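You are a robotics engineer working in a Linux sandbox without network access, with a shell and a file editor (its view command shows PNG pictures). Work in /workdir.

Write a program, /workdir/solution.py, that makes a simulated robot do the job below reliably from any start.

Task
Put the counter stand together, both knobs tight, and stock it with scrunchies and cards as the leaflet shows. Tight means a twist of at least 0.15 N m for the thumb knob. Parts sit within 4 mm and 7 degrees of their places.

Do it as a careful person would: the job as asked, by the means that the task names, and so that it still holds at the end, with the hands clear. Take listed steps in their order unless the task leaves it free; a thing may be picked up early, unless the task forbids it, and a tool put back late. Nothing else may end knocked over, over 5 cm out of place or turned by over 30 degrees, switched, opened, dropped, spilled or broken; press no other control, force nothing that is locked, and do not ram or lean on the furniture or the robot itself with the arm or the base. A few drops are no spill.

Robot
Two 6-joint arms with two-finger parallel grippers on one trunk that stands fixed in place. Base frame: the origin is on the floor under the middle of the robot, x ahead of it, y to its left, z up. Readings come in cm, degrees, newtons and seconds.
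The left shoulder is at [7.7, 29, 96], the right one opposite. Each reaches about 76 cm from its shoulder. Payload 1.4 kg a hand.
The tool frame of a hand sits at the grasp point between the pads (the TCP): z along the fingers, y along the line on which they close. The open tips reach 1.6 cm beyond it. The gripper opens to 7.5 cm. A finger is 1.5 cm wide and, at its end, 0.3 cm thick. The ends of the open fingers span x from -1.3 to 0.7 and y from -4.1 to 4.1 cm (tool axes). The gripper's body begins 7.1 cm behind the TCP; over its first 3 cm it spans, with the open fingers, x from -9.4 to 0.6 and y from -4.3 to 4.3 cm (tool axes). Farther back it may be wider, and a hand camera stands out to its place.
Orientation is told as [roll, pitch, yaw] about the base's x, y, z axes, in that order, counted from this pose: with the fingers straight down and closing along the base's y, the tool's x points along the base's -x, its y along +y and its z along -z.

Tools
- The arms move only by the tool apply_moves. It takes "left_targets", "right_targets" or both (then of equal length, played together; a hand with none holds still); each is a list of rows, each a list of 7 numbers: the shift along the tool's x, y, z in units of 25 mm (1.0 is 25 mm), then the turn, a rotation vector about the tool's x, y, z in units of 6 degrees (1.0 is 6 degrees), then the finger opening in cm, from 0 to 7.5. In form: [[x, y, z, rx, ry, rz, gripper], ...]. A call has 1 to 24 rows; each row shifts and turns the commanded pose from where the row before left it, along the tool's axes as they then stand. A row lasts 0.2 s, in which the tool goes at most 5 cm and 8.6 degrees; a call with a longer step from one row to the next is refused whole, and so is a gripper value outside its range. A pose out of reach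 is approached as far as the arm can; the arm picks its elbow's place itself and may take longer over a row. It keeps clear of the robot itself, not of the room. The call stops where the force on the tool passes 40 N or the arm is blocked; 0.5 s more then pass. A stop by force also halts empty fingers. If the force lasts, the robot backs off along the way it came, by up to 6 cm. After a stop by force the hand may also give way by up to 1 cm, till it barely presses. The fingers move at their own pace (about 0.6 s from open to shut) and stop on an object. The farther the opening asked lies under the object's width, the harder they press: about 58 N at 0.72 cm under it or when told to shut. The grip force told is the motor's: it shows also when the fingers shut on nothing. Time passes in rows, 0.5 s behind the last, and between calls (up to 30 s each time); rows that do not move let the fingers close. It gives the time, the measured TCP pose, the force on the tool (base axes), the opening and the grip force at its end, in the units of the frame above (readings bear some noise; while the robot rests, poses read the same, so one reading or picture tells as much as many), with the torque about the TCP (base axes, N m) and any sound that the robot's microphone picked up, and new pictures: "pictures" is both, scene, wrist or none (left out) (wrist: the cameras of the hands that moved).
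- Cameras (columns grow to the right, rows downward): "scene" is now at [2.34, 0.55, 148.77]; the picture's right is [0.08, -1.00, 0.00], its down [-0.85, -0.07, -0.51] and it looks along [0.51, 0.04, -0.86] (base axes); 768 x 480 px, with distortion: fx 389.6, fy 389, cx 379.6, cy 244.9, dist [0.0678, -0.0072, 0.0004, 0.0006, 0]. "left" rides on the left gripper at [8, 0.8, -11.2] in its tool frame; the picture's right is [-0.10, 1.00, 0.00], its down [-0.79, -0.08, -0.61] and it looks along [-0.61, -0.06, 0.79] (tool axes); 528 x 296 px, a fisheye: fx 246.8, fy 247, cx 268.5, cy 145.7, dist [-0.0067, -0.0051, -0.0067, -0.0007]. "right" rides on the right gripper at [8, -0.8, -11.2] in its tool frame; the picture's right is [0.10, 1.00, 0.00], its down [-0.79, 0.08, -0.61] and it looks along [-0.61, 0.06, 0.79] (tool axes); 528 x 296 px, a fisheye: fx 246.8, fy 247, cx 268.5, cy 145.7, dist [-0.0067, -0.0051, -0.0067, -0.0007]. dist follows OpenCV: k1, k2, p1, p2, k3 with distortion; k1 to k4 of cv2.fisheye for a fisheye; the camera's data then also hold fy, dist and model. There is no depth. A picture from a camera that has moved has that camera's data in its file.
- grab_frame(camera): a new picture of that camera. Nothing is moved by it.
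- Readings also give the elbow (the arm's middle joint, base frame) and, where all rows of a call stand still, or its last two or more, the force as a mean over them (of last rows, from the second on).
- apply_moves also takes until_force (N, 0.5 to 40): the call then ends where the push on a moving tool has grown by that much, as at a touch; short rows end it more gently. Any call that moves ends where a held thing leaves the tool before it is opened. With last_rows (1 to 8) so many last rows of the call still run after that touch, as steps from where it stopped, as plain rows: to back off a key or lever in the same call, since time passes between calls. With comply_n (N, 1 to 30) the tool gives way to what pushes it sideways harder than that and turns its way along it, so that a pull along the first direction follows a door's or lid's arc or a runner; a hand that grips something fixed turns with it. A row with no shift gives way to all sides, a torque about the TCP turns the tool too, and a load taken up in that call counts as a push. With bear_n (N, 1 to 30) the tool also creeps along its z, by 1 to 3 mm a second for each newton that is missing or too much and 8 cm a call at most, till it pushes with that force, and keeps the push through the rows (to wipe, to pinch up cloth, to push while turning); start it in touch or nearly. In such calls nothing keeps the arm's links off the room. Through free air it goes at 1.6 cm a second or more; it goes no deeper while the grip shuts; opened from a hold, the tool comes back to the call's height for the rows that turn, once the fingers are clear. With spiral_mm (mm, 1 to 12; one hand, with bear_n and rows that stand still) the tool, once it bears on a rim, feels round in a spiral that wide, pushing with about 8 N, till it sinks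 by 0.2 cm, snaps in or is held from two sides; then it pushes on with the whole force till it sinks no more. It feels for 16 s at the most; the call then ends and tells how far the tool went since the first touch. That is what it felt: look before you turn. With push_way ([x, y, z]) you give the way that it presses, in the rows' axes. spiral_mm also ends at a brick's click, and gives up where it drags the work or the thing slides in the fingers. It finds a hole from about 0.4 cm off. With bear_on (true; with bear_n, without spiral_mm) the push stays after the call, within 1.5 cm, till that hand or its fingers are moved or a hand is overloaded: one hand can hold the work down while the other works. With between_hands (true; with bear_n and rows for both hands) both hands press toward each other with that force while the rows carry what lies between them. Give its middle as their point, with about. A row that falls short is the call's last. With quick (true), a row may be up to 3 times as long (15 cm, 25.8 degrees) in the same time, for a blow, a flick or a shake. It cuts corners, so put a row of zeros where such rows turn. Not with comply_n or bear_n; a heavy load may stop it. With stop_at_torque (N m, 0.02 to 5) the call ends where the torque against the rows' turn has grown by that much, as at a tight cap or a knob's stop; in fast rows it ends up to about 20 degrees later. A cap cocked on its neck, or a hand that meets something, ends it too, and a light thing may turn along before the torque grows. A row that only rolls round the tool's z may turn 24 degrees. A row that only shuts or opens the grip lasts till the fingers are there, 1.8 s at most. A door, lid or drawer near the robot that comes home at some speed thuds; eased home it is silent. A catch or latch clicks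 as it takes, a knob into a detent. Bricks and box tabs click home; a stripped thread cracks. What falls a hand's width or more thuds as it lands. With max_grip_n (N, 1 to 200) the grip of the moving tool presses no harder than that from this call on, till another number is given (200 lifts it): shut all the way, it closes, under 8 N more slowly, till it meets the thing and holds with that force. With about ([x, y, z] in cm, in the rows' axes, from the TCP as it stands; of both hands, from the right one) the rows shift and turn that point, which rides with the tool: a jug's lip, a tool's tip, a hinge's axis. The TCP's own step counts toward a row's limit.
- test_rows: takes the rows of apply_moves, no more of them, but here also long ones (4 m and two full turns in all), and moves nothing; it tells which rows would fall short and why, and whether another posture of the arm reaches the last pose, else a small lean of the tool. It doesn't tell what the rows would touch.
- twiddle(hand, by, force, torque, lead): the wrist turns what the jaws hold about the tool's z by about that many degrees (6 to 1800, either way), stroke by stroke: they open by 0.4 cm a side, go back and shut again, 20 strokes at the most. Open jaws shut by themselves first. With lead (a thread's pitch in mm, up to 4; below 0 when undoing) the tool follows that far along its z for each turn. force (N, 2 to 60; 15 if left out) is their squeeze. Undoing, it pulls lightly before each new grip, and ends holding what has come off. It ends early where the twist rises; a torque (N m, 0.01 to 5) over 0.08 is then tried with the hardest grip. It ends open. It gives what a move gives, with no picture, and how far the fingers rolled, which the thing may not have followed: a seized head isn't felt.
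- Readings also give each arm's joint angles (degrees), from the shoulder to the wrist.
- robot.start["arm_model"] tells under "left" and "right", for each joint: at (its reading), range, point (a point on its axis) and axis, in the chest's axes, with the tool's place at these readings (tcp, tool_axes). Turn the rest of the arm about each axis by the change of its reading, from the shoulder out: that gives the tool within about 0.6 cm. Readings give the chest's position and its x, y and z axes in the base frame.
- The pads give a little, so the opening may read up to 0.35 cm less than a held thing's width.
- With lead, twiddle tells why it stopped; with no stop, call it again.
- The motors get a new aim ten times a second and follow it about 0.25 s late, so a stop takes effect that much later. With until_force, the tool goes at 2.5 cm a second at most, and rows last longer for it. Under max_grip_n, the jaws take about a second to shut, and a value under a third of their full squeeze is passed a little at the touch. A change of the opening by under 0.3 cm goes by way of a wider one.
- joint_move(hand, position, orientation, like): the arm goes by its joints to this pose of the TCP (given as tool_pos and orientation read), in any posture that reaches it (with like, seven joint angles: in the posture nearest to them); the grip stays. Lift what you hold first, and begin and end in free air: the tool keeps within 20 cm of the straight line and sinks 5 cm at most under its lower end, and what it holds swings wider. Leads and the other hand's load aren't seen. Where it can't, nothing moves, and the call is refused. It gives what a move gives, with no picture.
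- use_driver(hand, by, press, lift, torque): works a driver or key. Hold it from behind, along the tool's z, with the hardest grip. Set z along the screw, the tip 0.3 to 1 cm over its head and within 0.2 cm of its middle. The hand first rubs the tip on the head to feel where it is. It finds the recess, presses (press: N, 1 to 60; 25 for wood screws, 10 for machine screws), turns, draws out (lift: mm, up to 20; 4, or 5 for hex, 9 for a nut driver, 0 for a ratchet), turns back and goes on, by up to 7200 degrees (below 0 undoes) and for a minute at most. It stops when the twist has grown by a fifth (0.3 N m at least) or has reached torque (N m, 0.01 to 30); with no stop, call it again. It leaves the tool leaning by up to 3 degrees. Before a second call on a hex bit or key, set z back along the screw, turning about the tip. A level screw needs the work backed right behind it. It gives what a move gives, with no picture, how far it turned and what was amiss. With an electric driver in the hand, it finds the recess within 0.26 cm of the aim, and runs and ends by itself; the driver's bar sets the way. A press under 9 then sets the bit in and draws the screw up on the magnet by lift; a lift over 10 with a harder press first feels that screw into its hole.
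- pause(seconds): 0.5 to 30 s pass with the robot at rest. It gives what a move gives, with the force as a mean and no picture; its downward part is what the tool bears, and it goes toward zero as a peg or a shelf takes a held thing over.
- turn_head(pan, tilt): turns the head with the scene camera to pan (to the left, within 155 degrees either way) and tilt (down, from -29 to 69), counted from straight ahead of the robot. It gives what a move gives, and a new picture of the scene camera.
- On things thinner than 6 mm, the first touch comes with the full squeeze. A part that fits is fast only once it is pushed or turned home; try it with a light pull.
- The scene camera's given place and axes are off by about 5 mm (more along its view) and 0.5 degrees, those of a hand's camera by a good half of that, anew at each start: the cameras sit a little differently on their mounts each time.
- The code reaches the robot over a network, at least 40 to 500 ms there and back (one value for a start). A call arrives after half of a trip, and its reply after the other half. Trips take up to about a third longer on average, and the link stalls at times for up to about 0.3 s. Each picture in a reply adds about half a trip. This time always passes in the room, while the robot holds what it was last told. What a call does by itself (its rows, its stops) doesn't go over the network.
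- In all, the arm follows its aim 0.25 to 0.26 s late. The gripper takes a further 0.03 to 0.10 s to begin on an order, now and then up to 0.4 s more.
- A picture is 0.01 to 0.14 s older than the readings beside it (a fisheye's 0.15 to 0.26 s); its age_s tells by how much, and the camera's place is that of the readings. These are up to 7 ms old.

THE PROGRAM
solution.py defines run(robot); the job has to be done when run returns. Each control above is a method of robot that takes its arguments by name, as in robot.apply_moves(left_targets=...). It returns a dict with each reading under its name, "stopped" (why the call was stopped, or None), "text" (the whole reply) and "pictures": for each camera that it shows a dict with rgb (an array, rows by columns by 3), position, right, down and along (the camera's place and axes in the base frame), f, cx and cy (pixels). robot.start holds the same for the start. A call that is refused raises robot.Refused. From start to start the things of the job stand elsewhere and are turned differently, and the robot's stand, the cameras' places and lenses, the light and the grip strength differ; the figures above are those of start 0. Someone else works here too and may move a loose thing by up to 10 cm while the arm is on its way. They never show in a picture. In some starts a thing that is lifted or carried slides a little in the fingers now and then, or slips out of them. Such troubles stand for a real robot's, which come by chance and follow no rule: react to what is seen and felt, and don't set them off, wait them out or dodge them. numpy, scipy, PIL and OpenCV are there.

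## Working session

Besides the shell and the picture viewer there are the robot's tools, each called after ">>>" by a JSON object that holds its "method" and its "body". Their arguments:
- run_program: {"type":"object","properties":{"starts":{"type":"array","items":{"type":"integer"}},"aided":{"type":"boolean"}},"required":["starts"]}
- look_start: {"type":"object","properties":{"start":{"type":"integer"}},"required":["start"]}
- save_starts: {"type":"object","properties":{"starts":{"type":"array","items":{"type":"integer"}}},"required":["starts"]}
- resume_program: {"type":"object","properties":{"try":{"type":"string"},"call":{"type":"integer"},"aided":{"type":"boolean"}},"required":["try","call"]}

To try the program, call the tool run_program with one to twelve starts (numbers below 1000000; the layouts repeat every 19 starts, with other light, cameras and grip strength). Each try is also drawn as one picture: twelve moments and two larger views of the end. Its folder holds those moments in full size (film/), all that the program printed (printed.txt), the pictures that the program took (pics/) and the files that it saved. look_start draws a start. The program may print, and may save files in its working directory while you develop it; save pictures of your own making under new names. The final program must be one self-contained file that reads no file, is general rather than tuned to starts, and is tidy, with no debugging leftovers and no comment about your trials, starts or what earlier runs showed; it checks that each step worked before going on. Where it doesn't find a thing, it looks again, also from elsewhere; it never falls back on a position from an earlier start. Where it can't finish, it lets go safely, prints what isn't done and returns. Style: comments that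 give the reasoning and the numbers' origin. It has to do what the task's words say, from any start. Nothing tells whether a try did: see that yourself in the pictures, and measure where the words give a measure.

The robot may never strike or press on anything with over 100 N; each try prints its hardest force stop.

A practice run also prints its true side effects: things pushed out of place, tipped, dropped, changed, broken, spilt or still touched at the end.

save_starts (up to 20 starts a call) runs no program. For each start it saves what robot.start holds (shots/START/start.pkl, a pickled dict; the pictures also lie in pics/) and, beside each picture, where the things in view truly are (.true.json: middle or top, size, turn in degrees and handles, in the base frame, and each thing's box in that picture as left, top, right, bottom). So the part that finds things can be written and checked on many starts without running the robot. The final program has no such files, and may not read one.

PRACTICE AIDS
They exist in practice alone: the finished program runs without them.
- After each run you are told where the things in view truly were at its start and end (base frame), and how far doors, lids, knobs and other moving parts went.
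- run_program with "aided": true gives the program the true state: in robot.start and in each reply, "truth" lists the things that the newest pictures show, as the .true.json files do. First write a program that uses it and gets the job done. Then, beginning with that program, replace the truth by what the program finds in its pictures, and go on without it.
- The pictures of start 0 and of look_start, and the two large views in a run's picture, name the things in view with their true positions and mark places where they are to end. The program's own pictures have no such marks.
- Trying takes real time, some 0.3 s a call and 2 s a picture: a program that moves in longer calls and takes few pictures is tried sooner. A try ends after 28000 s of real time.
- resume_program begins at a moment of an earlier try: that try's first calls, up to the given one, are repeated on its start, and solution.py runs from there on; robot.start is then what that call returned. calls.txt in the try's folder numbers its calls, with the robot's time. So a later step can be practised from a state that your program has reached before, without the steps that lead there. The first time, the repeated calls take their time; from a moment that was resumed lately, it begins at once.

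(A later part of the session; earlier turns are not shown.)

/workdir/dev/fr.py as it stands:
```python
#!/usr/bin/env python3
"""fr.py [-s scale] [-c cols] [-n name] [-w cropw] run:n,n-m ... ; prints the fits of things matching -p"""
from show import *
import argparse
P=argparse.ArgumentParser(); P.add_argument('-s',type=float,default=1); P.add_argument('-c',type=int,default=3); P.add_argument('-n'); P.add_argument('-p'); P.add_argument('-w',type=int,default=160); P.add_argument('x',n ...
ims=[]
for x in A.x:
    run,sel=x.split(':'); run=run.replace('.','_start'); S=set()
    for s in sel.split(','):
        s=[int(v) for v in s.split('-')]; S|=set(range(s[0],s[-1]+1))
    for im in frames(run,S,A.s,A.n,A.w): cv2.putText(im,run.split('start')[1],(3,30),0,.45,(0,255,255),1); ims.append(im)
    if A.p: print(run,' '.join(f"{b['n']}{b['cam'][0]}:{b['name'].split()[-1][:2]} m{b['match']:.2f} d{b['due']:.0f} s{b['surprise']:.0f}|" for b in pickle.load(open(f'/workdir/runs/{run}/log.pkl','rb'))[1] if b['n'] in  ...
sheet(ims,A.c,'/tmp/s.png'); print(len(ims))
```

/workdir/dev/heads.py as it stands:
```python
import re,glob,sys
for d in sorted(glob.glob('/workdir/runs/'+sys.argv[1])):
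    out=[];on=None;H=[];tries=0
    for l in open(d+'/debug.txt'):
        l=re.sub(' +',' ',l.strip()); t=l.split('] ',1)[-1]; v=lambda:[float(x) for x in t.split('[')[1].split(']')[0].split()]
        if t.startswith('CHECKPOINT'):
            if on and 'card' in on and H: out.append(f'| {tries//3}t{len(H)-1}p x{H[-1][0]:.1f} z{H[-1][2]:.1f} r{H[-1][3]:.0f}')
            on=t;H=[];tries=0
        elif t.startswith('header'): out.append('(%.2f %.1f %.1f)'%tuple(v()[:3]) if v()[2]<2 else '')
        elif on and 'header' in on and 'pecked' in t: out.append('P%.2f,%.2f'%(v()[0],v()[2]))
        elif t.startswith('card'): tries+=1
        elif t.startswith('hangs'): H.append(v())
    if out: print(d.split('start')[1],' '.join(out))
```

>>> {"method": "run_program", "body": {"starts": [31,32,33,34,35,36,37,38,39,40,41,42], "aided": true}}

```text
start 31: the program ran to its end; ended at 1509 s after 773 calls; force stops 0; side effects: stand header is still touched; picture: runs/038_start31/film.png
truly, at the start (base frame, cm): stand plinth middle [56.7, 12.6, 75.3], turned -92.0 degrees; stand upright middle [29.4, 26.4, 74.8], turned 79.0 degrees; scrunchie post middle [47.1, 28.8, 78.4], turned -72.0 degrees; stand upright middle [37.8, 28.9, 74.8], turned 78.0 degrees; scrunchie post middle [40.2, 17.1, 78.4], turned -83.0 degrees; hook rail middle [33.6, -0.4, 75.3], turned -113.0 degrees; header card middle [65.9, -24.8, 77.6], turned -60.0 degrees; hang card middle [60.5, -32.7, 78.8], turned -60.0 degrees; hang card middle [50.6, -28.8, 78.8], turned -60.0 degrees; hang card middle [54.8, -36.0, 78.8], turned -60.0 degrees; hang card middle [56.3, -25.5, 78.8], turned -60.0 degrees; stand scrunchie middle [60.4, 62.6, 74.7], turned 63.0 degrees;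 stand scrunchie middle [56.2, 39.2, 74.7], turned -3.0 degrees; stand scrunchie middle [67.3, 50.6, 74.7], turned 103.0 degrees; stand scrunchie middle [42.9, 58.4, 74.7], turned 6.0 degrees; stand scrunchie middle [55.9, 52.0, 74.7], turned -137.0 degrees
truly, at the end (base frame, cm): stand plinth middle [41.4, 3.3, 75.3], turned -91.0 degrees; stand upright middle [44.4, 14.7, 83.4], turned -3.0 degrees; scrunchie post middle [39.4, -14.3, 79.2], turned -106.0 degrees; stand upright middle [44.0, -8.2, 83.4], turned -4.0 degrees; scrunchie post middle [39.9, 20.9, 79.2], turned -91.0 degrees; hook rail middle [41.6, 3.4, 90.9], turned -91.0 degrees; header card middle [44.2, 2.9, 99.7], turned -91.0 degrees; hang card middle [48.6, -23.1, 78.8], turned -83.0 degrees; stand scrunchie middle [40.1, 20.8, 77.3], turned 16.0 degrees; stand scrunchie middle [40.2, 20.7, 78.7], turned -35.0 degrees; stand scrunchie middle [39.4, -14.3, 80.1], turned 56.0 degrees; stand scrunchie middle [39.6, -14.3, 77.3], turned -69.0 degrees; stand scrunchie middle [39.5, -14.3, 78.7], turned 162.0 degrees; stand scrunchie middle [39.9, 21.0, 80.1], turned -136.0 degrees; thumb knob middle [44.4, 14.7, 92.1], turned 102.0 degrees; thumb knob middle [44.0, -8.2, 92.1], turned -28.0 degrees
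The right hand is not clear: no room to put the pink header down.
Not done: header, orange card, green card, red card, blue card.

start 32: the program ran to its end; ended at 1821 s after 1143 calls; force stops 0; side effects: stand header is still touched; picture: runs/038_start32/film.png
truly, at the start (base frame, cm): stand plinth middle [56.9, 2.8, 75.3], turned -92.0 degrees; stand upright middle [30.5, 21.2, 74.8], turned 100.0 degrees; scrunchie post middle [45.6, 24.4, 78.4], turned -59.0 degrees; stand upright middle [39.0, 22.3, 74.8], turned 95.0 degrees; scrunchie post middle [47.5, 15.3, 78.4], turned -110.0 degrees; hook rail middle [31.6, -4.8, 75.3], turned -71.0 degrees; header card middle [52.7, -30.1, 77.6], turned -95.0 degrees; hang card middle [43.7, -33.5, 78.8], turned -95.0 degrees; hang card middle [37.8, -24.6, 78.8], turned -95.0 degrees; hang card middle [37.2, -33.0, 78.8], turned -95.0 degrees; hang card middle [44.4, -25.2, 78.8], turned -95.0 degrees; stand scrunchie middle [50.4, 39.4, 74.7], turned -82.0 degrees; stand scrunchie middle [40.9, 40.2, 74.7], turned -173.0 degrees; stand scrunchie middle [67.8, 29.8, 74.7], turned 26.0 degrees; stand scrunchie middle [39.7, 52.0, 74.7], turned -35.0 degrees; stand scrunchie middle [51.1, 48.7, 74.7], turned -78.0 degrees
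truly, at the end (base frame, cm): stand plinth middle [39.4, 3.6, 75.3], turned -90.0 degrees; stand upright middle [42.3, 15.1, 83.4], turned -2.0 degrees; scrunchie post middle [37.7, 21.2, 79.2], turned -83.0 degrees; stand upright middle [42.2, -7.9, 83.4], turned -3.0 degrees; scrunchie post middle [37.7, -14.0, 79.2], turned -132.0 degrees; hook rail middle [39.5, 3.7, 90.9], turned -90.0 degrees; header card middle [42.8, 3.2, 99.9], turned -92.0 degrees; hang card middle [43.8, -33.6, 78.8], turned -95.0 degrees; hang card middle [37.9, -24.7, 78.8], turned -95.0 degrees; hang card middle [37.2, -33.0, 78.8], turned -95.0 degrees; hang card middle [44.5, -25.2, 78.8], turned -95.0 degrees; stand scrunchie middle [37.4, 21.0, 77.3], turned -116.0 degrees; stand scrunchie middle [37.7, 21.2, 78.7], turned 130.0 degrees; stand scrunchie middle [38.0, -14.2, 80.1], turned -1.0 degrees; stand scrunchie middle [37.9, -14.2, 77.3], turned -96.0 degrees; stand scrunchie middle [37.9, -14.1, 78.7], turned -138.0 degrees
The right hand is not clear: no room to put the pink header down.
Not done: header, orange card, green card, red card, blue card.

start 33: the program ran to its end; ended at 1379 s after 723 calls; force stops 0; side effects: none; picture: runs/038_start33/film.png
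truly, at the start (base frame, cm): stand plinth middle [58.1, 4.4, 75.3], turned -98.0 degrees; stand upright middle [30.5, 19.5, 74.8], turned 83.0 degrees; scrunchie post middle [42.4, 20.8, 78.4], turned -96.0 degrees; stand upright middle [38.2, 19.1, 74.8], turned 95.0 degrees; scrunchie post middle [45.0, 14.5, 78.4], turned -66.0 degrees; hook rail middle [36.1, -5.2, 75.3], turned 105.0 degrees; header card middle [62.3, -28.5, 77.6], turned -88.0 degrees; hang card middle [53.8, -33.0, 78.8], turned -88.0 degrees; hang card middle [46.9, -24.8, 78.8], turned -88.0 degrees; hang card middle [47.2, -33.2, 78.8], turned -88.0 degrees; hang card middle [53.5, -24.6, 78.8], turned -88.0 degrees; stand scrunchie middle [47.2, 33.7, 74.7], turned -174.0 degrees; stand scrunchie middle [52.1, 54.5, 74.7], turned -50.0 degrees; stand scrunchie middle [62.6, 49.0, 74.7], turned -114.0 degrees; stand scrunchie middle [35.7, 40.0, 74.7], turned 53.0 degrees; stand scrunchie middle [48.0, 42.9, 74.7], turned -13.0 degrees
truly, at the end (base frame, cm): stand plinth middle [41.0, 2.7, 75.3], turned -95.0 degrees; stand upright middle [44.8, 13.9, 83.4], turned -5.0 degrees; scrunchie post middle [40.8, 20.3, 79.2], turned -95.0 degrees; stand upright middle [42.8, -9.0, 83.4], turned -5.0 degrees; scrunchie post middle [37.6, -14.7, 79.2], turned -75.0 degrees; hook rail middle [41.0, 2.7, 90.9], turned -95.0 degrees; header card middle [62.3, -28.5, 77.6], turned -88.0 degrees; hang card middle [53.8, -33.0, 78.8], turned -88.0 degrees; hang card middle [46.9, -24.8, 78.8], turned -88.0 degrees; hang card middle [47.2, -33.2, 78.8], turned -88.0 degrees; hang card middle [53.5, -24.6, 78.8], turned -88.0 degrees; stand scrunchie middle [40.9, 20.2, 77.3], turned 133.0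 degrees; stand scrunchie middle [41.1, 20.2, 78.7], turned -90.0 degrees; stand scrunchie middle [38.0, -14.8, 80.1], turned -164.0 degrees; stand scrunchie middle [37.5, -14.6, 77.3], turned 2.0 degrees; stand scrunchie middle [37.7, -14.7, 78.7], turned -64.0 degrees
Not done: left pink knob, right pink knob, header, orange card, green card, red card, blue card.

start 34: the program ran to its end; ended at 1544 s after 948 calls; force stops 0; side effects: none; picture: runs/038_start34/film.png
truly, at the start (base frame, cm): stand plinth middle [63.8, 13.1, 75.3], turned -88.0 degrees; stand upright middle [36.2, 21.5, 74.8], turned 98.0 degrees; scrunchie post middle [54.3, 25.8, 78.4], turned -59.0 degrees; stand upright middle [44.7, 23.3, 74.8], turned 89.0 degrees; scrunchie post middle [53.0, 9.4, 78.4], turned -87.0 degrees; hook rail middle [42.1, -2.4, 75.3], turned -88.0 degrees; header card middle [68.4, -31.6, 77.6], turned -114.0 degrees; hang card middle [58.8, -31.9, 78.8], turned -114.0 degrees; hang card middle [56.2, -21.5, 78.8], turned -114.0 degrees; hang card middle [52.8, -29.2, 78.8], turned -114.0 degrees; hang card middle [62.2, -24.2, 78.8], turned -114.0 degrees; stand scrunchie middle [55.2, 43.5, 74.7], turned -65.0 degrees; stand scrunchie middle [37.7, 35.7, 74.7], turned -25.0 degrees; stand scrunchie middle [67.9, 43.6, 74.7], turned 6.0 degrees; stand scrunchie middle [47.8, 52.9, 74.7], turned -53.0 degrees; stand scrunchie middle [74.6, 59.0, 74.7], turned 5.0 degrees
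truly, at the end (base frame, cm): stand plinth middle [39.8, 2.3, 75.3], turned -89.0 degrees; stand upright middle [42.4, 13.9, 83.4], turned -2.0 degrees; scrunchie post middle [37.8, 19.9, 79.2], turned -80.0 degrees; stand upright middle [42.8, -9.2, 83.4], turned -2.0 degrees; scrunchie post middle [38.3, -15.3, 79.2], turned -79.0 degrees; hook rail middle [40.0, 2.4, 90.9], turned -89.0 degrees; header card middle [42.6, 2.5, 94.2], turned -89.0 degrees; hang card middle [38.4, 10.2, 87.9], turned -89.0 degrees; hang card middle [38.6, 5.0, 87.9], turned -89.0 degrees; hang card middle [38.5, -0.2, 87.9], turned -90.0 degrees; hang card middle [38.8, -5.4, 87.9], turned -89.0 degrees; stand scrunchie middle [37.7, 19.8, 77.3], turned -108.0 degrees; stand scrunchie middle [37.7, 19.8, 78.7], turned -82.0 degrees; stand scrunchie middle [38.0, 19.6, 80.1], turned -23.0 degrees; stand scrunchie middle [38.4, -15.3, 77.3], turned -112.0 degrees; stand scrunchie middle [38.4, -15.6, 78.7], turned -54.0 degrees
The stand is built and stocked.

start 35: the program ran to its end; ended at 1688 s after 975 calls; force stops 0; side effects: none; picture: runs/038_start35/film.png
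truly, at the start (base frame, cm): stand plinth middle [64.5, -5.6, 75.3], turned -92.0 degrees; stand upright middle [33.5, 4.1, 74.8], turned 97.0 degrees; scrunchie post middle [54.3, 7.3, 78.4], turned -97.0 degrees; stand upright middle [44.6, 9.4, 74.8], turned 97.0 degrees; scrunchie post middle [49.6, -3.2, 78.4], turned -61.0 degrees; hook rail middle [41.9, -19.6, 75.3], turned -87.0 degrees; header card middle [69.6, -43.2, 77.6], turned -105.0 degrees; hang card middle [60.2, -45.1, 78.8], turned -105.0 degrees; hang card middle [56.0, -35.3, 78.8], turned -105.0 degrees; hang card middle [53.8, -43.4, 78.8], turned -105.0 degrees; hang card middle [62.3, -37.0, 78.8], turned -105.0 degrees; stand scrunchie middle [58.6, 30.4, 74.7], turned 115.0 degrees; stand scrunchie middle [45.9, 28.5, 74.7], turned 168.0 degrees; stand scrunchie middle [73.4, 25.6, 74.7], turned -55.0 degrees; stand scrunchie middle [68.9, 41.0, 74.7], turned -155.0 degrees; stand scrunchie middle [44.0, 40.6, 74.7], turned 54.0 degrees
truly, at the end (base frame, cm): stand plinth middle [40.1, 1.4, 75.3], turned -92.0 degrees; stand upright middle [43.3, 12.8, 83.4], turned -5.0 degrees; scrunchie post middle [39.0, 19.0, 79.2], turned -92.0 degrees; stand upright middle [42.5, -10.2, 83.4], turned -5.0 degrees; scrunchie post middle [37.7, -16.1, 79.2], turned -79.0 degrees; hook rail middle [40.3, 1.4, 90.9], turned -92.0 degrees; header card middle [42.9, 1.4, 94.2], turned -92.0 degrees; hang card middle [39.3, 9.3, 87.9], turned -92.0 degrees; hang card middle [39.0, 4.1, 87.9], turned -91.0 degrees; hang card middle [39.2, -1.1, 87.9], turned -92.0 degrees; hang card middle [39.0, -6.3, 87.9], turned -93.0 degrees; stand scrunchie middle [39.0, 19.1, 77.3], turned 83.0 degrees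; stand scrunchie middle [39.1, 19.0, 78.7], turned 137.0 degrees; stand scrunchie middle [37.9, -16.0, 80.1], turned -86.0 degrees; stand scrunchie middle [37.9, -16.1, 77.3], turned 159.0 degrees; stand scrunchie middle [37.8, -16.2, 78.7], turned -9.0 degrees
The stand is built and stocked.

start 36: the program ran to its end; ended at 1631 s after 969 calls; force stops 0; side effects: none; picture: runs/038_start36/film.png
truly, at the start (base frame, cm): stand plinth middle [59.2, 15.3, 75.3], turned -86.0 degrees; stand upright middle [31.1, 34.5, 74.8], turned 70.0 degrees; scrunchie post middle [47.8, 34.9, 78.4], turned -62.0 degrees; stand upright middle [39.5, 25.7, 74.8], turned 85.0 degrees; scrunchie post middle [45.1, 20.1, 78.4], turned -55.0 degrees; hook rail middle [35.7, 2.4, 75.3], turned -140.0 degrees; header card middle [64.2, -19.5, 77.6], turned -92.0 degrees; hang card middle [55.4, -23.4, 78.8], turned -92.0 degrees; hang card middle [49.1, -14.8, 78.8], turned -92.0 degrees; hang card middle [48.8, -23.2, 78.8], turned -92.0 degrees; hang card middle [55.7, -15.0, 78.8], turned -92.0 degrees; stand scrunchie middle [46.6, 61.8, 74.7], turned 77.0 degrees; stand scrunchie middle [34.0, 50.3, 74.7], turned 167.0 degrees; stand scrunchie middle [56.6, 42.4, 74.7], turned 101.0 degrees; stand scrunchie middle [55.7, 57.6, 74.7], turned -167.0 degrees; stand scrunchie middle [71.0, 45.8, 74.7], turned 91.0 degrees
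truly, at the end (base frame, cm): stand plinth middle [38.0, 3.4, 75.3], turned -90.0 degrees; stand upright middle [40.8, -8.0, 83.4], turned -2.0 degrees; scrunchie post middle [36.3, -14.2, 79.2], turned -95.0 degrees; stand upright middle [40.7, 14.9, 83.4], turned -2.0 degrees; scrunchie post middle [36.1, 21.0, 79.2], turned -61.0 degrees; hook rail middle [38.1, 3.5, 90.9], turned -89.0 degrees; header card middle [40.6, 3.5, 94.2], turned -89.0 degrees; hang card middle [36.7, 11.3, 87.9], turned -89.0 degrees; hang card middle [36.9, 6.0, 87.9], turned -89.0 degrees; hang card middle [36.8, 0.8, 87.9], turned -89.0 degrees; hang card middle [37.2, -4.3, 87.9], turned -88.0 degrees; stand scrunchie middle [36.0, 21.1, 77.3], turned 17.0 degrees; stand scrunchie middle [36.2, 20.9, 78.7], turned 93.0 degrees; stand scrunchie middle [36.7, -14.3, 80.1], turned 56.0 degrees; stand scrunchie middle [36.7, -14.3, 77.3], turned 134.0 degrees; stand scrunchie middle [36.7, -14.3, 78.7], turned 40.0 degrees
The stand is built and stocked.

start 37: the program ran to its end; ended at 1594 s after 1010 calls; force stops 0; side effects: none; picture: runs/038_start37/film.png
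truly, at the start (base frame, cm): stand plinth middle [59.7, -0.5, 75.3], turned -89.0 degrees; stand upright middle [29.0, 10.9, 74.8], turned 78.0 degrees; scrunchie post middle [48.2, 4.2, 78.4], turned -86.0 degrees; stand upright middle [37.4, 14.8, 74.8], turned 80.0 degrees; scrunchie post middle [48.3, 8.4, 78.4], turned -86.0 degrees; hook rail middle [38.3, -10.0, 75.3], turned -90.0 degrees; header card middle [56.6, -35.6, 77.6], turned -88.0 degrees; hang card middle [48.1, -40.2, 78.8], turned -88.0 degrees; hang card middle [41.2, -32.1, 78.8], turned -88.0 degrees; hang card middle [41.5, -40.5, 78.8], turned -88.0 degrees; hang card middle [47.8, -31.8, 78.8], turned -88.0 degrees; stand scrunchie middle [37.2, 42.2, 74.7], turned 72.0 degrees; stand scrunchie middle [75.7, 35.2, 74.7], turned 23.0 degrees; stand scrunchie middle [73.0, 25.0, 74.7], turned 152.0 degrees; stand scrunchie middle [33.7, 29.9, 74.7], turned 168.0 degrees; stand scrunchie middle [63.0, 36.5, 74.7], turned -173.0 degrees
truly, at the end (base frame, cm): stand plinth middle [40.6, 2.0, 75.3], turned -90.0 degrees; stand upright middle [43.3, 13.5, 83.4], turned -2.0 degrees; scrunchie post middle [39.0, -15.6, 79.2], turned -105.0 degrees; stand upright middle [43.5, -9.5, 83.4], turned -2.0 degrees; scrunchie post middle [38.7, 19.6, 79.2], turned -74.0 degrees; hook rail middle [40.7, 1.9, 90.9], turned -89.0 degrees; header card middle [43.5, 2.0, 94.2], turned -89.0 degrees; hang card middle [39.1, 9.7, 87.9], turned -89.0 degrees; hang card middle [39.1, 4.5, 87.9], turned -89.0 degrees; hang card middle [39.4, -0.7, 87.9], turned -89.0 degrees; hang card middle [39.6, -5.8, 87.9], turned -89.0 degrees; stand scrunchie middle [38.8, 19.5, 77.3], turned 13.0 degrees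; stand scrunchie middle [38.9, 19.5, 78.7], turned 2.0 degrees; stand scrunchie middle [39.3, -15.8, 80.1], turned 120.0 degrees; stand scrunchie middle [39.1, -15.9, 77.3], turned 139.0 degrees; stand scrunchie middle [39.3, -15.8, 78.7], turned 157.0 degrees
The stand is built and stocked.

start 38: the program ran to its end; ended at 1800 s after 1040 calls; force stops 0; side effects: none; picture: runs/038_start38/film.png
truly, at the start (base frame, cm): stand plinth middle [60.6, -7.7, 75.3], turned 87.0 degrees; stand upright middle [32.7, 9.7, 74.8], turned 90.0 degrees; scrunchie post middle [51.2, 9.9, 78.4], turned -93.0 degrees; stand upright middle [37.0, 8.2, 74.8], turned 96.0 degrees; scrunchie post middle [46.0, 3.3, 78.4], turned -109.0 degrees; hook rail middle [41.1, -15.8, 75.3], turned 90.0 degrees; header card middle [63.6, -38.5, 77.6], turned -90.0 degrees; hang card middle [55.0, -42.7, 78.8], turned -90.0 degrees; hang card middle [48.4, -34.3, 78.8], turned -90.0 degrees; hang card middle [48.4, -42.7, 78.8], turned -90.0 degrees; hang card middle [55.0, -34.3, 78.8], turned -90.0 degrees; stand scrunchie middle [46.4, 35.9, 74.7], turned -6.0 degrees; stand scrunchie middle [37.8, 26.1, 74.7], turned 178.0 degrees; stand scrunchie middle [69.0, 26.1, 74.7], turned 18.0 degrees; stand scrunchie middle [38.4, 41.0, 74.7], turned -4.0 degrees; stand scrunchie middle [55.5, 38.7, 74.7], turned 59.0 degrees
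truly, at the end (base frame, cm): stand plinth middle [39.3, -0.7, 75.3], turned -84.0 degrees; stand upright middle [40.9, 11.0, 83.4], turned -177.0 degrees; scrunchie post middle [39.3, -18.4, 79.2], turned 122.0 degrees; stand upright middle [43.2, -11.9, 83.4], turned -177.0 degrees; scrunchie post middle [35.8, 16.6, 79.2], turned 156.0 degrees; hook rail middle [39.4, -0.6, 90.9], turned -84.0 degrees; header card middle [42.1, -0.3, 94.2], turned -84.0 degrees; hang card middle [37.4, 7.0, 87.9], turned -84.0 degrees; hang card middle [37.6, 1.8, 87.9], turned -85.0 degrees; hang card middle [38.3, -3.3, 87.9], turned -84.0 degrees; hang card middle [39.1, -8.4, 87.9], turned -84.0 degrees; stand scrunchie middle [35.8, 16.5, 77.3], turned -47.0 degrees; stand scrunchie middle [36.0, 16.4, 78.7], turned 165.0 degrees; stand scrunchie middle [39.7, -18.6, 80.1], turned 3.0 degrees; stand scrunchie middle [39.7, -18.5, 77.3], turned -46.0 degrees; stand scrunchie middle [39.5, -18.6, 78.7], turned 22.0 degrees
The stand is built and stocked.

start 39: the program ran to its end; ended at 1498 s after 944 calls; force stops 0; side effects: none; picture: runs/038_start39/film.png
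truly, at the start (base frame, cm): stand plinth middle [65.7, 3.4, 75.3], turned -88.0 degrees; stand upright middle [36.8, 13.7, 74.8], turned 108.0 degrees; scrunchie post middle [50.6, 20.1, 78.4], turned -70.0 degrees; stand upright middle [43.8, 18.0, 74.8], turned 90.0 degrees; scrunchie post middle [49.4, 10.3, 78.4], turned -94.0 degrees; hook rail middle [43.7, -4.3, 75.3], turned -2.0 degrees; header card middle [63.8, -36.0, 77.6], turned -118.0 degrees; hang card middle [54.2, -35.7, 78.8], turned -118.0 degrees; hang card middle [52.3, -25.2, 78.8], turned -118.0 degrees; hang card middle [48.4, -32.7, 78.8], turned -118.0 degrees; hang card middle [58.1, -28.3, 78.8], turned -118.0 degrees; stand scrunchie middle [50.3, 26.8, 74.7], turned -162.0 degrees; stand scrunchie middle [78.1, 31.4, 74.7], turned -84.0 degrees; stand scrunchie middle [56.9, 43.5, 74.7], turned -158.0 degrees; stand scrunchie middle [62.9, 57.4, 74.7], turned -128.0 degrees; stand scrunchie middle [36.9, 41.4, 74.7], turned -145.0 degrees
truly, at the end (base frame, cm): stand plinth middle [40.7, 2.8, 75.3], turned -91.0 degrees; stand upright middle [43.6, 14.3, 83.4], turned -3.0 degrees; scrunchie post middle [39.2, 20.4, 79.2], turned -65.0 degrees; stand upright middle [43.4, -8.7, 83.4], turned -3.0 degrees; scrunchie post middle [38.8, -14.9, 79.2], turned -129.0 degrees; hook rail middle [40.8, 2.8, 90.9], turned -90.0 degrees; header card middle [43.5, 2.9, 94.2], turned -91.0 degrees; hang card middle [39.6, 10.7, 87.9], turned -90.0 degrees; hang card middle [39.3, 5.5, 87.9], turned -88.0 degrees; hang card middle [39.9, 0.3, 87.9], turned -89.0 degrees; hang card middle [39.7, -4.9, 87.9], turned -90.0 degrees; stand scrunchie middle [39.2, 20.4, 77.3], turned 154.0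 degrees; stand scrunchie middle [39.5, 20.3, 78.7], turned -93.0 degrees; stand scrunchie middle [39.2, -15.1, 80.1], turned 146.0 degrees; stand scrunchie middle [39.0, -14.9, 77.3], turned 160.0 degrees; stand scrunchie middle [39.0, -15.0, 78.7], turned 171.0 degrees
The stand is built and stocked.

start 40: the program ran to its end; ended at 266 s after 148 calls; force stops 0; side effects: none; picture: runs/038_start40/film.png
truly, at the start (base frame, cm): stand plinth middle [58.5, 2.9, 75.3], turned -91.0 degrees; stand upright middle [34.8, 21.4, 74.8], turned 108.0 degrees; scrunchie post middle [48.4, 18.5, 78.4], turned -80.0 degrees; stand upright middle [42.7, 19.6, 74.8], turned 81.0 degrees; scrunchie post middle [49.3, 8.5, 78.4], turned -81.0 degrees; hook rail middle [43.8, -7.4, 75.3], turned -89.0 degrees; header card middle [56.9, -30.7, 77.6], turned -89.0 degrees; hang card middle [48.4, -35.1, 78.8], turned -89.0 degrees; hang card middle [41.6, -26.9, 78.8], turned -89.0 degrees; hang card middle [41.8, -35.3, 78.8], turned -89.0 degrees; hang card middle [48.2, -26.7, 78.8], turned -89.0 degrees; stand scrunchie middle [56.2, 52.5, 74.7], turned -40.0 degrees; stand scrunchie middle [38.3, 36.2, 74.7], turned -157.0 degrees; stand scrunchie middle [71.6, 34.3, 74.7], turned -112.0 degrees; stand scrunchie middle [46.5, 48.5, 74.7], turned -1.0 degrees; stand scrunchie middle [73.7, 47.8, 74.7], turned -117.0 degrees
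truly, at the end (base frame, cm): stand plinth middle [57.2, 3.1, 75.3], turned -91.0 degrees; stand upright middle [60.1, 14.5, 83.4], turned -1.0 degrees; scrunchie post middle [55.6, 20.7, 79.2], turned -82.0 degrees; stand upright middle [59.9, -8.5, 83.4], turned 0.0 degrees; scrunchie post middle [55.2, -14.5, 79.2], turned -109.0 degrees; hook rail middle [46.5, -1.6, 75.3], turned -90.0 degrees; header card middle [56.9, -30.7, 77.6], turned -89.0 degrees; hang card middle [48.4, -35.1, 78.8], turned -89.0 degrees; hang card middle [41.6, -26.9, 78.8], turned -89.0 degrees; hang card middle [41.8, -35.3, 78.8], turned -89.0 degrees; hang card middle [48.2, -26.7, 78.8], turned -89.0 degrees; stand scrunchie middle [56.2, 52.5, 74.7], turned -40.0 degrees; stand scrunchie middle [38.3, 36.2, 74.7], turned -157.0 degrees; stand scrunchie middle [71.6, 34.3, 74.7], turned -112.0 degrees; stand scrunchie middle [46.5, 48.5, 74.7], turned -1.0 degrees; stand scrunchie middle [73.7, 47.8, 74.7], turned -117.0 degrees
Not done: left purple scrunchie, right teal scrunchie, left pink scrunchie, right yellow scrunchie, left white scrunchie, right white scrunchie, rail, left pink knob, right pink knob, header, orange card, green card, red card, blue card.

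start 41: the program ran to its end; ended at 1599 s after 946 calls; force stops 0; side effects: none; picture: runs/038_start41/film.png
truly, at the start (base frame, cm): stand plinth middle [56.0, 2.4, 75.3], turned -95.0 degrees; stand upright middle [32.3, 23.2, 74.8], turned 78.0 degrees; scrunchie post middle [44.7, 18.7, 78.4], turned -111.0 degrees; stand upright middle [39.0, 19.1, 74.8], turned 96.0 degrees; scrunchie post middle [45.0, 10.8, 78.4], turned -70.0 degrees; hook rail middle [38.2, -5.1, 75.3], turned -88.0 degrees; header card middle [58.7, -28.5, 77.6], turned -90.0 degrees; hang card middle [50.0, -32.7, 78.8], turned -90.0 degrees; hang card middle [43.4, -24.3, 78.8], turned -90.0 degrees; hang card middle [43.4, -32.7, 78.8], turned -90.0 degrees; hang card middle [50.0, -24.3, 78.8], turned -90.0 degrees; stand scrunchie middle [44.6, 43.6, 74.7], turned -29.0 degrees; stand scrunchie middle [50.6, 54.4, 74.7], turned 131.0 degrees; stand scrunchie middle [56.1, 37.4, 74.7], turned 177.0 degrees; stand scrunchie middle [29.7, 42.1, 74.7], turned 87.0 degrees; stand scrunchie middle [78.3, 32.1, 74.7], turned -22.0 degrees
truly, at the end (base frame, cm): stand plinth middle [40.5, 2.8, 75.3], turned -93.0 degrees; stand upright middle [42.8, -8.9, 83.4], turned -5.0 degrees; scrunchie post middle [39.5, 20.4, 79.2], turned -111.0 degrees; stand upright middle [43.8, 14.2, 83.4], turned -5.0 degrees; scrunchie post middle [38.0, -14.8, 79.2], turned -79.0 degrees; hook rail middle [40.6, 2.8, 90.9], turned -93.0 degrees; header card middle [43.3, 2.7, 94.2], turned -93.0 degrees; hang card middle [39.6, 10.7, 87.9], turned -93.0 degrees; hang card middle [39.4, 5.4, 87.9], turned -92.0 degrees; hang card middle [39.1, 0.2, 87.9], turned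 -93.0 degrees; hang card middle [38.8, -4.9, 87.9], turned -93.0 degrees; stand scrunchie middle [39.6, 20.4, 77.3], turned -77.0 degrees; stand scrunchie middle [39.7, 20.3, 78.7], turned 84.0 degrees; stand scrunchie middle [38.3, -14.9, 80.1], turned 129.0 degrees; stand scrunchie middle [37.7, -14.8, 77.3], turned 8.0 degrees; stand scrunchie middle [38.3, -14.8, 78.7], turned -46.0 degrees
The stand is built and stocked.

start 42: the program ran to its end; ended at 1986 s after 1221 calls; force stops 0; side effects: stand header is still touched; picture: runs/038_start42/film.png
truly, at the start (base frame, cm): stand plinth middle [54.0, 4.5, 75.3], turned -93.0 degrees; stand upright middle [25.3, 19.3, 74.8], turned 73.0 degrees; scrunchie post middle [43.8, 23.8, 78.4], turned -94.0 degrees; stand upright middle [31.9, 22.5, 74.8], turned 92.0 degrees; scrunchie post middle [43.1, 16.4, 78.4], turned -73.0 degrees; hook rail middle [32.2, -5.5, 75.3], turned -124.0 degrees; header card middle [59.5, -29.1, 77.6], turned -75.0 degrees; hang card middle [52.2, -35.4, 78.8], turned -75.0 degrees; hang card middle [43.7, -29.0, 78.8], turned -75.0 degrees; hang card middle [45.8, -37.1, 78.8], turned -75.0 degrees; hang card middle [50.1, -27.3, 78.8], turned -75.0 degrees; stand scrunchie middle [63.7, 54.0, 74.7], turned -54.0 degrees; stand scrunchie middle [53.0, 43.1, 74.7], turned 10.0 degrees; stand scrunchie middle [43.6, 35.5, 74.7], turned -14.0 degrees; stand scrunchie middle [27.4, 49.1, 74.7], turned -57.0 degrees; stand scrunchie middle [55.0, 33.5, 74.7], turned -137.0 degrees
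truly, at the end (base frame, cm): stand plinth middle [41.1, 1.8, 75.3], turned -92.0 degrees; stand upright middle [43.5, -9.8, 83.4], turned -5.0 degrees; scrunchie post middle [40.0, 19.4, 79.2], turned -101.0 degrees; stand upright middle [44.4, 13.1, 83.4], turned -4.0 degrees; scrunchie post middle [38.7, -15.8, 79.2], turned -99.0 degrees; hook rail middle [41.4, 1.8, 91.0], turned -92.0 degrees; header card middle [44.6, 1.1, 100.2], turned -92.0 degrees; hang card middle [44.3, -34.3, 78.8], turned -90.0 degrees; hang card middle [37.7, -25.9, 78.8], turned -90.0 degrees; hang card middle [37.7, -34.3, 78.8], turned -90.0 degrees; hang card middle [44.3, -26.0, 78.8], turned -90.0 degrees; stand scrunchie middle [40.4, 19.3, 77.3], turned -99.0 degrees; stand scrunchie middle [40.3, 19.2, 78.7], turned -36.0 degrees; stand scrunchie middle [39.0, -15.8, 80.1], turned -61.0 degrees; stand scrunchie middle [38.9, -16.0, 77.3], turned -169.0 degrees; stand scrunchie middle [39.0, -15.9, 78.7], turned -169.0 degrees
The right hand is not clear: no room to put the pink header down.
Not done: header, orange card, green card, red card, blue card.
```

```bash
cd /workdir/runs; for d in 038_*; do echo $d; grep -E "TROUBLE|Error|fallen|left the tool" $d/debug.txt | cut -c1-150; done; cd ../dev; python3 heads.py '038*' | cut -c1-330
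```

```text
038_start31
[751 1446s] TROUBLE the right arm does not reach
[756 1461s] TROUBLE the right arm does not reach
[761 1476s] TROUBLE the right arm does not reach
[767 1492s] TROUBLE the right arm does not reach
[772 1506s] TROUBLE the right arm does not reach
038_start32
[841 1315s] TROUBLE the header does not go into its slot
[924 1462s] TROUBLE the header does not go into its slot
[1006 1603s] TROUBLE the header does not go into its slot
[1077 1716s] TROUBLE the header does not go into its slot
[1141 1814s] TROUBLE the header does not go into its slot
038_start33
[243 413s] TROUBLE the pink scrunchie is not where it was
[431 745s] TROUBLE the left pink knob does not take the thread
[499 889s] TROUBLE the left pink knob does not take the thread
[571 1045s] TROUBLE the left pink knob does not take the thread
[645 1207s] TROUBLE the left pink knob does not take the thread
[715 1359s] TROUBLE the left pink knob does not take the thread
038_start34
038_start35
[161 281s] TROUBLE the white scrunchie is not where it was
038_start36
038_start37
[150 242s] TROUBLE the white rail slipped out
[157 254s] fallen white rail [41.41 -9.95 74.83] [ 0.03 -0.    1.  ] [([38.5, -10.0, 75.3], [74.0, 76.7], -89.0)]
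038_start38
[332 597s] TROUBLE the yellow scrunchie is not where it was
038_start39
038_start40
[139 230s] TROUBLE no way to move the white rail
[145 249s] TROUBLE no way to move the white rail
[146 249s] TROUBLE no way to move the white rail
[147 249s] TROUBLE no way to move the white rail
[148 249s] TROUBLE no way to move the white rail
038_start41
038_start42
[151 247s] TROUBLE the white rail is not where it was
[887 1402s] TROUBLE the header does not go into its slot
[976 1564s] TROUBLE the header does not go into its slot
[1054 1697s] TROUBLE the header does not go into its slot
[1142 1853s] TROUBLE the header does not go into its slot
[1219 1980s] TROUBLE the header does not go into its slot
32     (0.68 0.0 -0.1)   (0.61 -0.0 1.0)   (0.63 -0.1 1.0)     (0.64 -0.2 1.0)   (0.64 -0.0 1.0)   (0.63 -0.0 1.0)   (0.80 -0.2 -0.0)   (0.91 -0.1 -0.0)   (0.65 -0.1 1.0)   (0.58 0.1 1.0)   (0.54 -0.0 1.1)   (0.60 -0.0 1.0)   (0.63 -0.1 1.0)   (0.64 0.0 1.0)   (0.61 -0.2 1.0)   (0.62 -0.2 1.0)   (0.66 -0.1 1.1)   (0.95 -0.2 -0.0
34   (0.02 0.1 -0.1) (-0.01 0.1 -0.1) | 1t1p x0.1 z-0.0 r-2 | 1t1p x-0.1 z-0.1 r2 | 1t1p x-0.0 z-0.0 r1 | 1t1p x-0.0 z-0.0 r-1
35   (-0.03 0.1 -0.1) (-0.05 0.1 -0.1) | 1t1p x0.1 z-0.0 r-4 | 1t1p x0.3 z0.0 r-4 | 1t1p x0.2 z0.1 r-6 | 1t1p x0.1 z0.0 r-4
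36   (0.02 0.0 -0.1) (-0.01 0.0 -0.1) | 1t1p x0.2 z-0.0 r1 | 1t1p x0.1 z-0.0 r1 | 1t1p x0.1 z0.0 r-5 | 1t1p x0.2 z0.0 r-3
37   (-0.02 -0.2 0.9)   (-0.05 -0.3 0.9)   (-0.07 -0.2 0.9)   (-0.06 0.1 -0.1) (-0.02 0.0 -0.1) | 1t1p x-0.1 z-0.0 r2 | 1t1p x0.1 z-0.0 r-2 | 1t1p x-0.1 z-0.0 r-1 | 1t1p x0.2 z0.1 r-3
38   (-0.04 -0.3 0.9)   (-0.00 0.1 -0.1) (-0.03 0.1 -0.1) | 1t1p x-0.1 z-0.0 r2 | 1t1p x0.0 z-0.0 r-1 | 1t1p x0.0 z-0.0 r2 | 1t1p x0.1 z0.0 r-5
39   (-0.01 0.1 -0.1) (-0.05 0.1 -0.1) | 1t1p x-0.1 z-0.0 r-1 | 1t1p x0.2 z0.0 r-4 | 1t1p x0.0 z0.1 r-5 | 1t1p x-0.0 z0.1 r-1
41   (0.00 -0.0 -0.1) (-0.03 -0.0 -0.1) | 1t1p x0.1 z-0.0 r3 | 1t1p x0.1 z-0.0 r1 | 1t1p x0.1 z0.0 r-1 | 1t1p x-0.1 z-0.0 r-2
42   (0.01 -0.3 0.9)   (-0.01 -0.3 0.9)   (-0.04 -0.5 0.9)   (-0.07 -0.2 0.9)   (-0.09 -0.5 0.9)   (-0.11 -0.8 0.9)     (-0.11 -0.6 0.9)   (-0.11 -0.4 0.8)   (-0.11 -0.3 1.0)   (-0.12 -0.7 0.9)   (-0.11 -0.4 0.9)   (-0.08 -0.2 0.9)   (-0.09 -0.6 0.9)   (-0.10 -0.3 1.0)   (-0.12 -0.7 1.1)   (-0.10 -0.3 0.9)   (-0.10 -0.7 0.8)   (
```

```bash
cd /workdir/dev; grep -n "presented" /workdir/runs/038_start{31,32,42,37,38}/debug.txt | awk -F: '!s[$1]++'; ./D 038.32 745 842 170 | head -50; echo; ./D 038.42 800 888 170 | head -40
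```

```text
/workdir/runs/038_start31/debug.txt:92:[739 1419s] CHECKPOINT presented
/workdir/runs/038_start32/debug.txt:93:[758 1176s] CHECKPOINT presented
/workdir/runs/038_start42/debug.txt:106:[797 1254s] CHECKPOINT presented
/workdir/runs/038_start37/debug.txt:96:[801 1258s] CHECKPOINT presented
/workdir/runs/038_start38/debug.txt:104:[854 1467s] CHECKPOINT presented
[747] felt [0.11 0.16 0.14 0.15 0.19 0.29 0.33 0.36] [-0.17 -0.18 0.21]
[755] felt [0.14 0.15 0.19 0.29 0.33 0.36 0.34 0.45] [0.04 0.03 0.02]
[758] CHECKPOINT header
[758] CHECKPOINT presented
[771] header [-0.06 -0.95 3.02 -5.86 0.3 1.7 ] [([42.4, 3.1, 97.3], [93.5, 101.0], -90.0)] [([39.5, 3.6, 90.9], [89.6, 92.3], -90.0)]
[774] header [ 0.28 -1. 2.24 -6.22 -0.17 -0.43] [([42.7, 3.0, 96.5], [92.7, 100.3], -92.0)] [([39.5, 3.6, 90.9], [89.6, 92.3], -90.0)]
[781] pecked 0.0 [0.18 0.25 0.04]
[782] pecked 0.08 [0.28 0.27 0.04]
[783] pecked -0.08 [0.16 0.19 0.04]
[784] pecked 0.16 [ 0.22 0.27 -0.2 ]
[785] pecked -0.16 [0.14 0.25 0.06]
[786] pecked 0.24 [ 0.26 0.34 -0.25]
[787] pecked -0.24 [0.05 0.28 0.05]
[790] header [ 0.11 -0.57 2.81 -5.76 -0.58 -0.51] [([42.5, 3.5, 97.0], [93.3, 100.8], -92.0)] [([39.5, 3.6, 90.9], [89.6, 92.3], -90.0)]
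[793] header [ 0.07 -0.5 2.68 -5.63 -0.61 -0.34] [([42.5, 3.5, 96.9], [93.2, 100.6], -91.0)] [([39.5, 3.6, 90.9], [89.6, 92.3], -90.0)]
[801] pecked 0.0 [0.18 0.17 0.04]
[802] pecked 0.08 [ 0.19 0.14 -0.57]
[806] header [ 0.68 0.01 -0.05 -0.14 -1.32 0.47] [([43.0, 3.7, 94.2], [91.2, 97.3], -91.0)] [([39.4, 3.6, 90.9], [89.5, 92.3], -90.0)]
[809] header [ 0.1 -0.88 2.89 -6.08 -0.46 0.19] [([42.6, 3.2, 97.1], [93.4, 100.9], -92.0)] [([39.5, 3.6, 90.9], [89.6, 92.3], -90.0)]
[812] header [ 0.2 -0.77 2.61 -5.95 -0.66 -0.23] [([42.7, 3.3, 96.8], [93.1, 100.6], -92.0)] [([39.5, 3.6, 90.9], [89.6, 92.3], -90.0)]
[816] pecked 0.0 [0.3 0.17 0.05]
[817] pecked 0.08 [ 0.2 0.1 -0.31]
[818] pecked -0.08 [0.18 0.11 0.04]
[819] pecked 0.16 [ 0.22 0.18 -0.43]
[823] header [ 0.61 -0.04 1.04 0.28 -2.16 0.19] [([43.1, 3.6, 95.3], [92.3, 98.3], -92.0)] [([39.6, 3.6, 90.9], [89.6, 92.3], -90.0)]
[826] header [ 0.15 -0.79 3.03 -5.83 -0.57 -0.09] [([42.7, 3.3, 97.3], [93.5, 101.0], -92.0)] [([39.5, 3.6, 90.9], [89.6, 92.3], -90.0)]
[829] header [ 0.21 -0.6 2.67 -5.45 -0.5 0.01] [([42.8, 3.4, 96.9], [93.2, 100.6], -92.0)] [([39.5, 3.6, 90.9], [89.6, 92.3], -90.0)]
[836] pecked 0.0 [ 0.1 0.04 -0.39]
[840] header [ 0.63 -0.09 1. -0.29 -2.02 -0.24] [([43.2, 3.6, 95.3], [92.2, 98.3], -92.0)] [([39.6, 3.7, 91.0], [89.6, 92.3], -90.0)]
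[841] TROUBLE the header does not go into its slot

[812] header [-0. -0.51 3.19 -5.76 -0.66 0.06] [([44.2, 1.5, 97.5], [93.8, 101.2], -92.0)] [([41.4, 1.8, 91.0], [89.6, 92.3], -92.0)]
[815] header [-0.01 -0.77 2.14 -6.29 -0.22 0.15] [([44.1, 1.2, 96.4], [92.7, 100.2], -92.0)] [([41.4, 1.8, 91.0], [89.6, 92.3], -92.0)]
[822] pecked 0.0 [ 0. -0.02 -0.53]
[826] header [ 0.01 -0.29 0.93 -0. -1. -0.42] [([44.1, 1.4, 95.3], [92.2, 98.3], -93.0)] [([41.4, 1.8, 91.0], [89.6, 92.3], -92.0)]
[829] header [-0.11 -0.7 2.95 -5.94 -0.34 0.1 ] [([44.1, 1.3, 97.3], [93.5, 101.0], -92.0)] [([41.4, 1.8, 91.0], [89.6, 92.3], -92.0)]
[832] header [-0.01 -0.63 2.57 -5.92 -0.66 0.1 ] [([44.2, 1.4, 96.9], [93.1, 100.6], -92.0)] [([41.4, 1.8, 91.0], [89.6, 92.3], -92.0)]
[840] pecked 0.0 [ 0.03 -0.05 -0.76]
[844] header [-0.01 -0.35 0.94 -0.12 -1.02 -0.42] [([44.2, 1.3, 95.3], [92.2, 98.3], -93.0)] [([41.4, 1.8, 91.0], [89.6, 92.3], -92.0)]
[847] header [ 0.03 -0.81 3.1 -5.84 -0.53 -0.07] [([44.3, 1.2, 97.4], [93.7, 101.1], -92.0)] [([41.4, 1.8, 91.0], [89.6, 92.3], -92.0)]
[850] header [ 0.06 -0.79 2.17 -6.01 -0.27 0.03] [([44.3, 1.2, 96.5], [92.7, 100.2], -92.0)] [([41.4, 1.8, 91.0], [89.6, 92.3], -92.0)]
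[859] pecked 0.0 [ 0.11 -0.06 0.04]
[860] pecked 0.08 [ 0.15 -0.02 0.04]
[861] pecked -0.08 [-0.04 -0.21 -0.69]
[865] header [-0.04 -0.53 0.92 -0.53 -0.86 -0.04] [([44.2, 1.2, 95.2], [92.1, 98.3], -92.0)] [([41.4, 1.8, 91.0], [89.6, 92.4], -92.0)]
[868] header [ 0.22 -0.95 3.05 -5.9 -0.64 0.17] [([44.6, 1.0, 97.3], [93.6, 101.1], -92.0)] [([41.4, 1.8, 91.0], [89.6, 92.4], -92.0)]
[871] header [ 0.12 -0.97 2.36 -6.16 -0.22 0.05] [([44.5, 1.0, 96.6], [92.9, 100.4], -92.0)] [([41.4, 1.8, 91.0], [89.6, 92.4], -92.0)]
[878] pecked 0.0 [ 0.15 0.14 -0. ]
[879] pecked 0.08 [ 0.08 0.15 -0. ]
[880] pecked -0.08 [ 0.04 0.13 -0.03]
[881] pecked 0.16 [0.2 0.22 0.02]
[882] pecked -0.16 [-0.15 0. -0.47]
[886] header [-0.07 -0.25 0.95 -0.09 -0.91 -0.19] [([44.2, 1.4, 95.3], [92.2, 98.3], -93.0)] [([41.4, 1.8, 91.0], [89.6, 92.4], -92.0)]
[887] TROUBLE the header does not go into its slot
```

```bash
cd /workdir/dev; cat p30_parts.py | sed -n 1,85p; ./fr.py -c 2 -s 1.5 -p header,rail 038.32:792-793,805-806
```

```text
# ---------------------------------------------------------------- the kit
# Sizes are measured on pictures of the parts. A part's origin is the middle of its
# underside as it stands in the finished stand, x to the back, y to the left, z up.

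TABLE = 74.0
PLINTH_TOP, SOCKET_DEPTH = 2.6, 1.8
UPRIGHT_LENGTH, STUD_TIP, POST_LENGTH = 14.8, 17.2, 8.8
STUD = STUD_TIP - UPRIGHT_LENGTH
RAIL_TOP, RIDGE_TOP, SLOT_FLOOR = 1.6, 2.7, 1.7
HOOK_TIP, HOOK_HEIGHT = -6.6, 0.8
CARD_HEIGHT, CARD_HOLE, CARD_PLAY = 8.5, 6.45, 0.3  # the play is the hole's radius less the hook's
SQUARE_SOCKET, ROUND_SOCKET = (2.8, 11.5), (-1.8, 17.6)  # those on the left; the right ones mirror them
RAIL_SEAT = shift(SQUARE_SOCKET[0], 0, PLINTH_TOP - SOCKET_DEPTH + UPRIGHT_LENGTH)

# From the leaflet: which hook takes which card, and the scrunchies on the left (1) and
# the right (-1) post from the bottom up.
HOOKS = {"red": 7.8, "orange": 2.6, "green": -2.6, "blue": -7.8}
STACKS = {1: ("purple", "pink", "white"), -1: ("teal", "yellow", "white")}

# The rack that the cards come in; they lean back 3 degrees in their slots.
CARD_SLOTS = [shift(x, y, 0.6) @ turn(EY, 3) for x in (-7.75, -1.15) for y in (-4.2, 4.2)]
HEADER_SLOT = shift(7.55, 0, 0.6) @ turn(EY, 3)
FRONT = turn(EY, -90)  # stands a flat drawing up on a part's front, its x upward


def rectangle(xs, ys, z=0.0):
    return [(xs[0], ys[0], z), (xs[1], ys[0], z), (xs[1], ys[1], z), (xs[0], ys[1], z)]


def plinth_shape(colour):
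    shape = box(colour, (-5.5, 5.5), (-21, 21), (0, PLINTH_TOP))
    for side in (-1, 1):
        shape += mark("dark", ring(1.15, PLINTH_TOP, 4) + (SQUARE_SOCKET[0], side * SQUARE_SOCKET[1], 0))
        shape += mark("dark", ring(0.81, PLINTH_TOP) + (ROUND_SOCKET[0], side * ROUND_SOCKET[1], 0))
    return shape


def upright_shape(colour):
    return (box(colour, (-0.77, 0.77), (-0.77, 0.77), (0, UPRIGHT_LENGTH))
            + turned("any", (0.28, UPRIGHT_LENGTH), (0.28, STUD_TIP)))


def rail_shape(colour):
    shape = box(colour, (-1.19, 1.19), (-13.08, 13.08), (0, RAIL_TOP))
    x, y, _ = shape.pieces[:, 0].T
    bare = (x > -1) | (abs(y[:, None] - list(HOOKS.values())).min(1) > 1.4)  # edges that no label covers
    shape = Shape(shape.pieces[bare], shape.colours[bare], shape.solids)
    shape += box(colour, (-0.6, 0.6), (-7.3, 7.3), (1, RIDGE_TOP))
    for side in (-1, 1):
        shape += mark("dark", ring(0.35, RAIL_TOP, 12) + (0, side * SQUARE_SOCKET[1], 0))
    for label, y in HOOKS.items():
        shape += mark(label, rectangle((-1.25, -0.78), (y - 1.39, y + 1.39), RAIL_TOP))
        shape += mark(label, rectangle((0.2, RAIL_TOP), (y - 1.39, y + 1.39), 1.25)).placed(FRONT)
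        shape += box(None, (HOOK_TIP, -1.2), (y - 0.2, y + 0.2), (HOOK_HEIGHT - 0.2, HOOK_HEIGHT + 0.2))
    return shape


def knob_shape(colour):
    return turned(colour, (1.23, 0.6), (1.23, 1.75), (1.12, 1.9)) + turned(colour, (0.6, 0), (0.6, 0.7))


def card_shape(colour):
    face = mark("any", ring(0.5, 0.1) + (CARD_HOLE, 0, 0)) + mark("any", rectangle((0.3, 5.5), (-1.95, 1.95), 0.1))
    return box(colour, (-0.1, 0.1), (-2.2, 2.2), (0, CARD_HEIGHT)) + face.placed(FRONT)


def rest(tip_over=0, lift=0.0):
    """A way to lie on the table: tipped over backwards by so many degrees."""
    return shift(z=lift) @ turn(EY, tip_over)


# For each kind: its shape from its colour, and its ways to lie.
KINDS = {
    "plinth": (plinth_shape, [rest()]),
    "rack": (lambda colour: box(colour, (-10.38, 10.38), (-7.95, 7.95), (0, 1.8)), [rest()]),
    "rail": (rail_shape, [rest()]),
    "upright": (upright_shape, [rest(90, 0.8)]),
    "post": (lambda colour: turned(colour, (0.79, 0), (0.79, 8.25), (0.5, 8.7)), [rest(), rest(90, 0.8)]),
    "scrunchie": (lambda colour: turned(colour, (2.2, 0), (2.7, 0.45), (2.7, 0.95), (2.2, 1.4)), [rest()]),
    "knob": (knob_shape, [rest(), rest(90, 1.2)]),
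    "header": (lambda colour: box(colour, (-0.1, 0.1), (-7, 7), (0, 6)), [rest(90, 0.1)]),
    "card": (card_shape, [rest(90, 0.2)]),
}


038_start32 792r:ra m0.85 d77 s0| 792r:he m0.93 d34 s0| 793l:ra m0.82 d305 s0| 793l:he m0.99 d91 s1| 805r:ra m0.72 d71 s4| 805r:he m0.94 d33 s1| 806l:ra m0.74 d326 s0| 806l:he m0.96 d51 s2|
4
```

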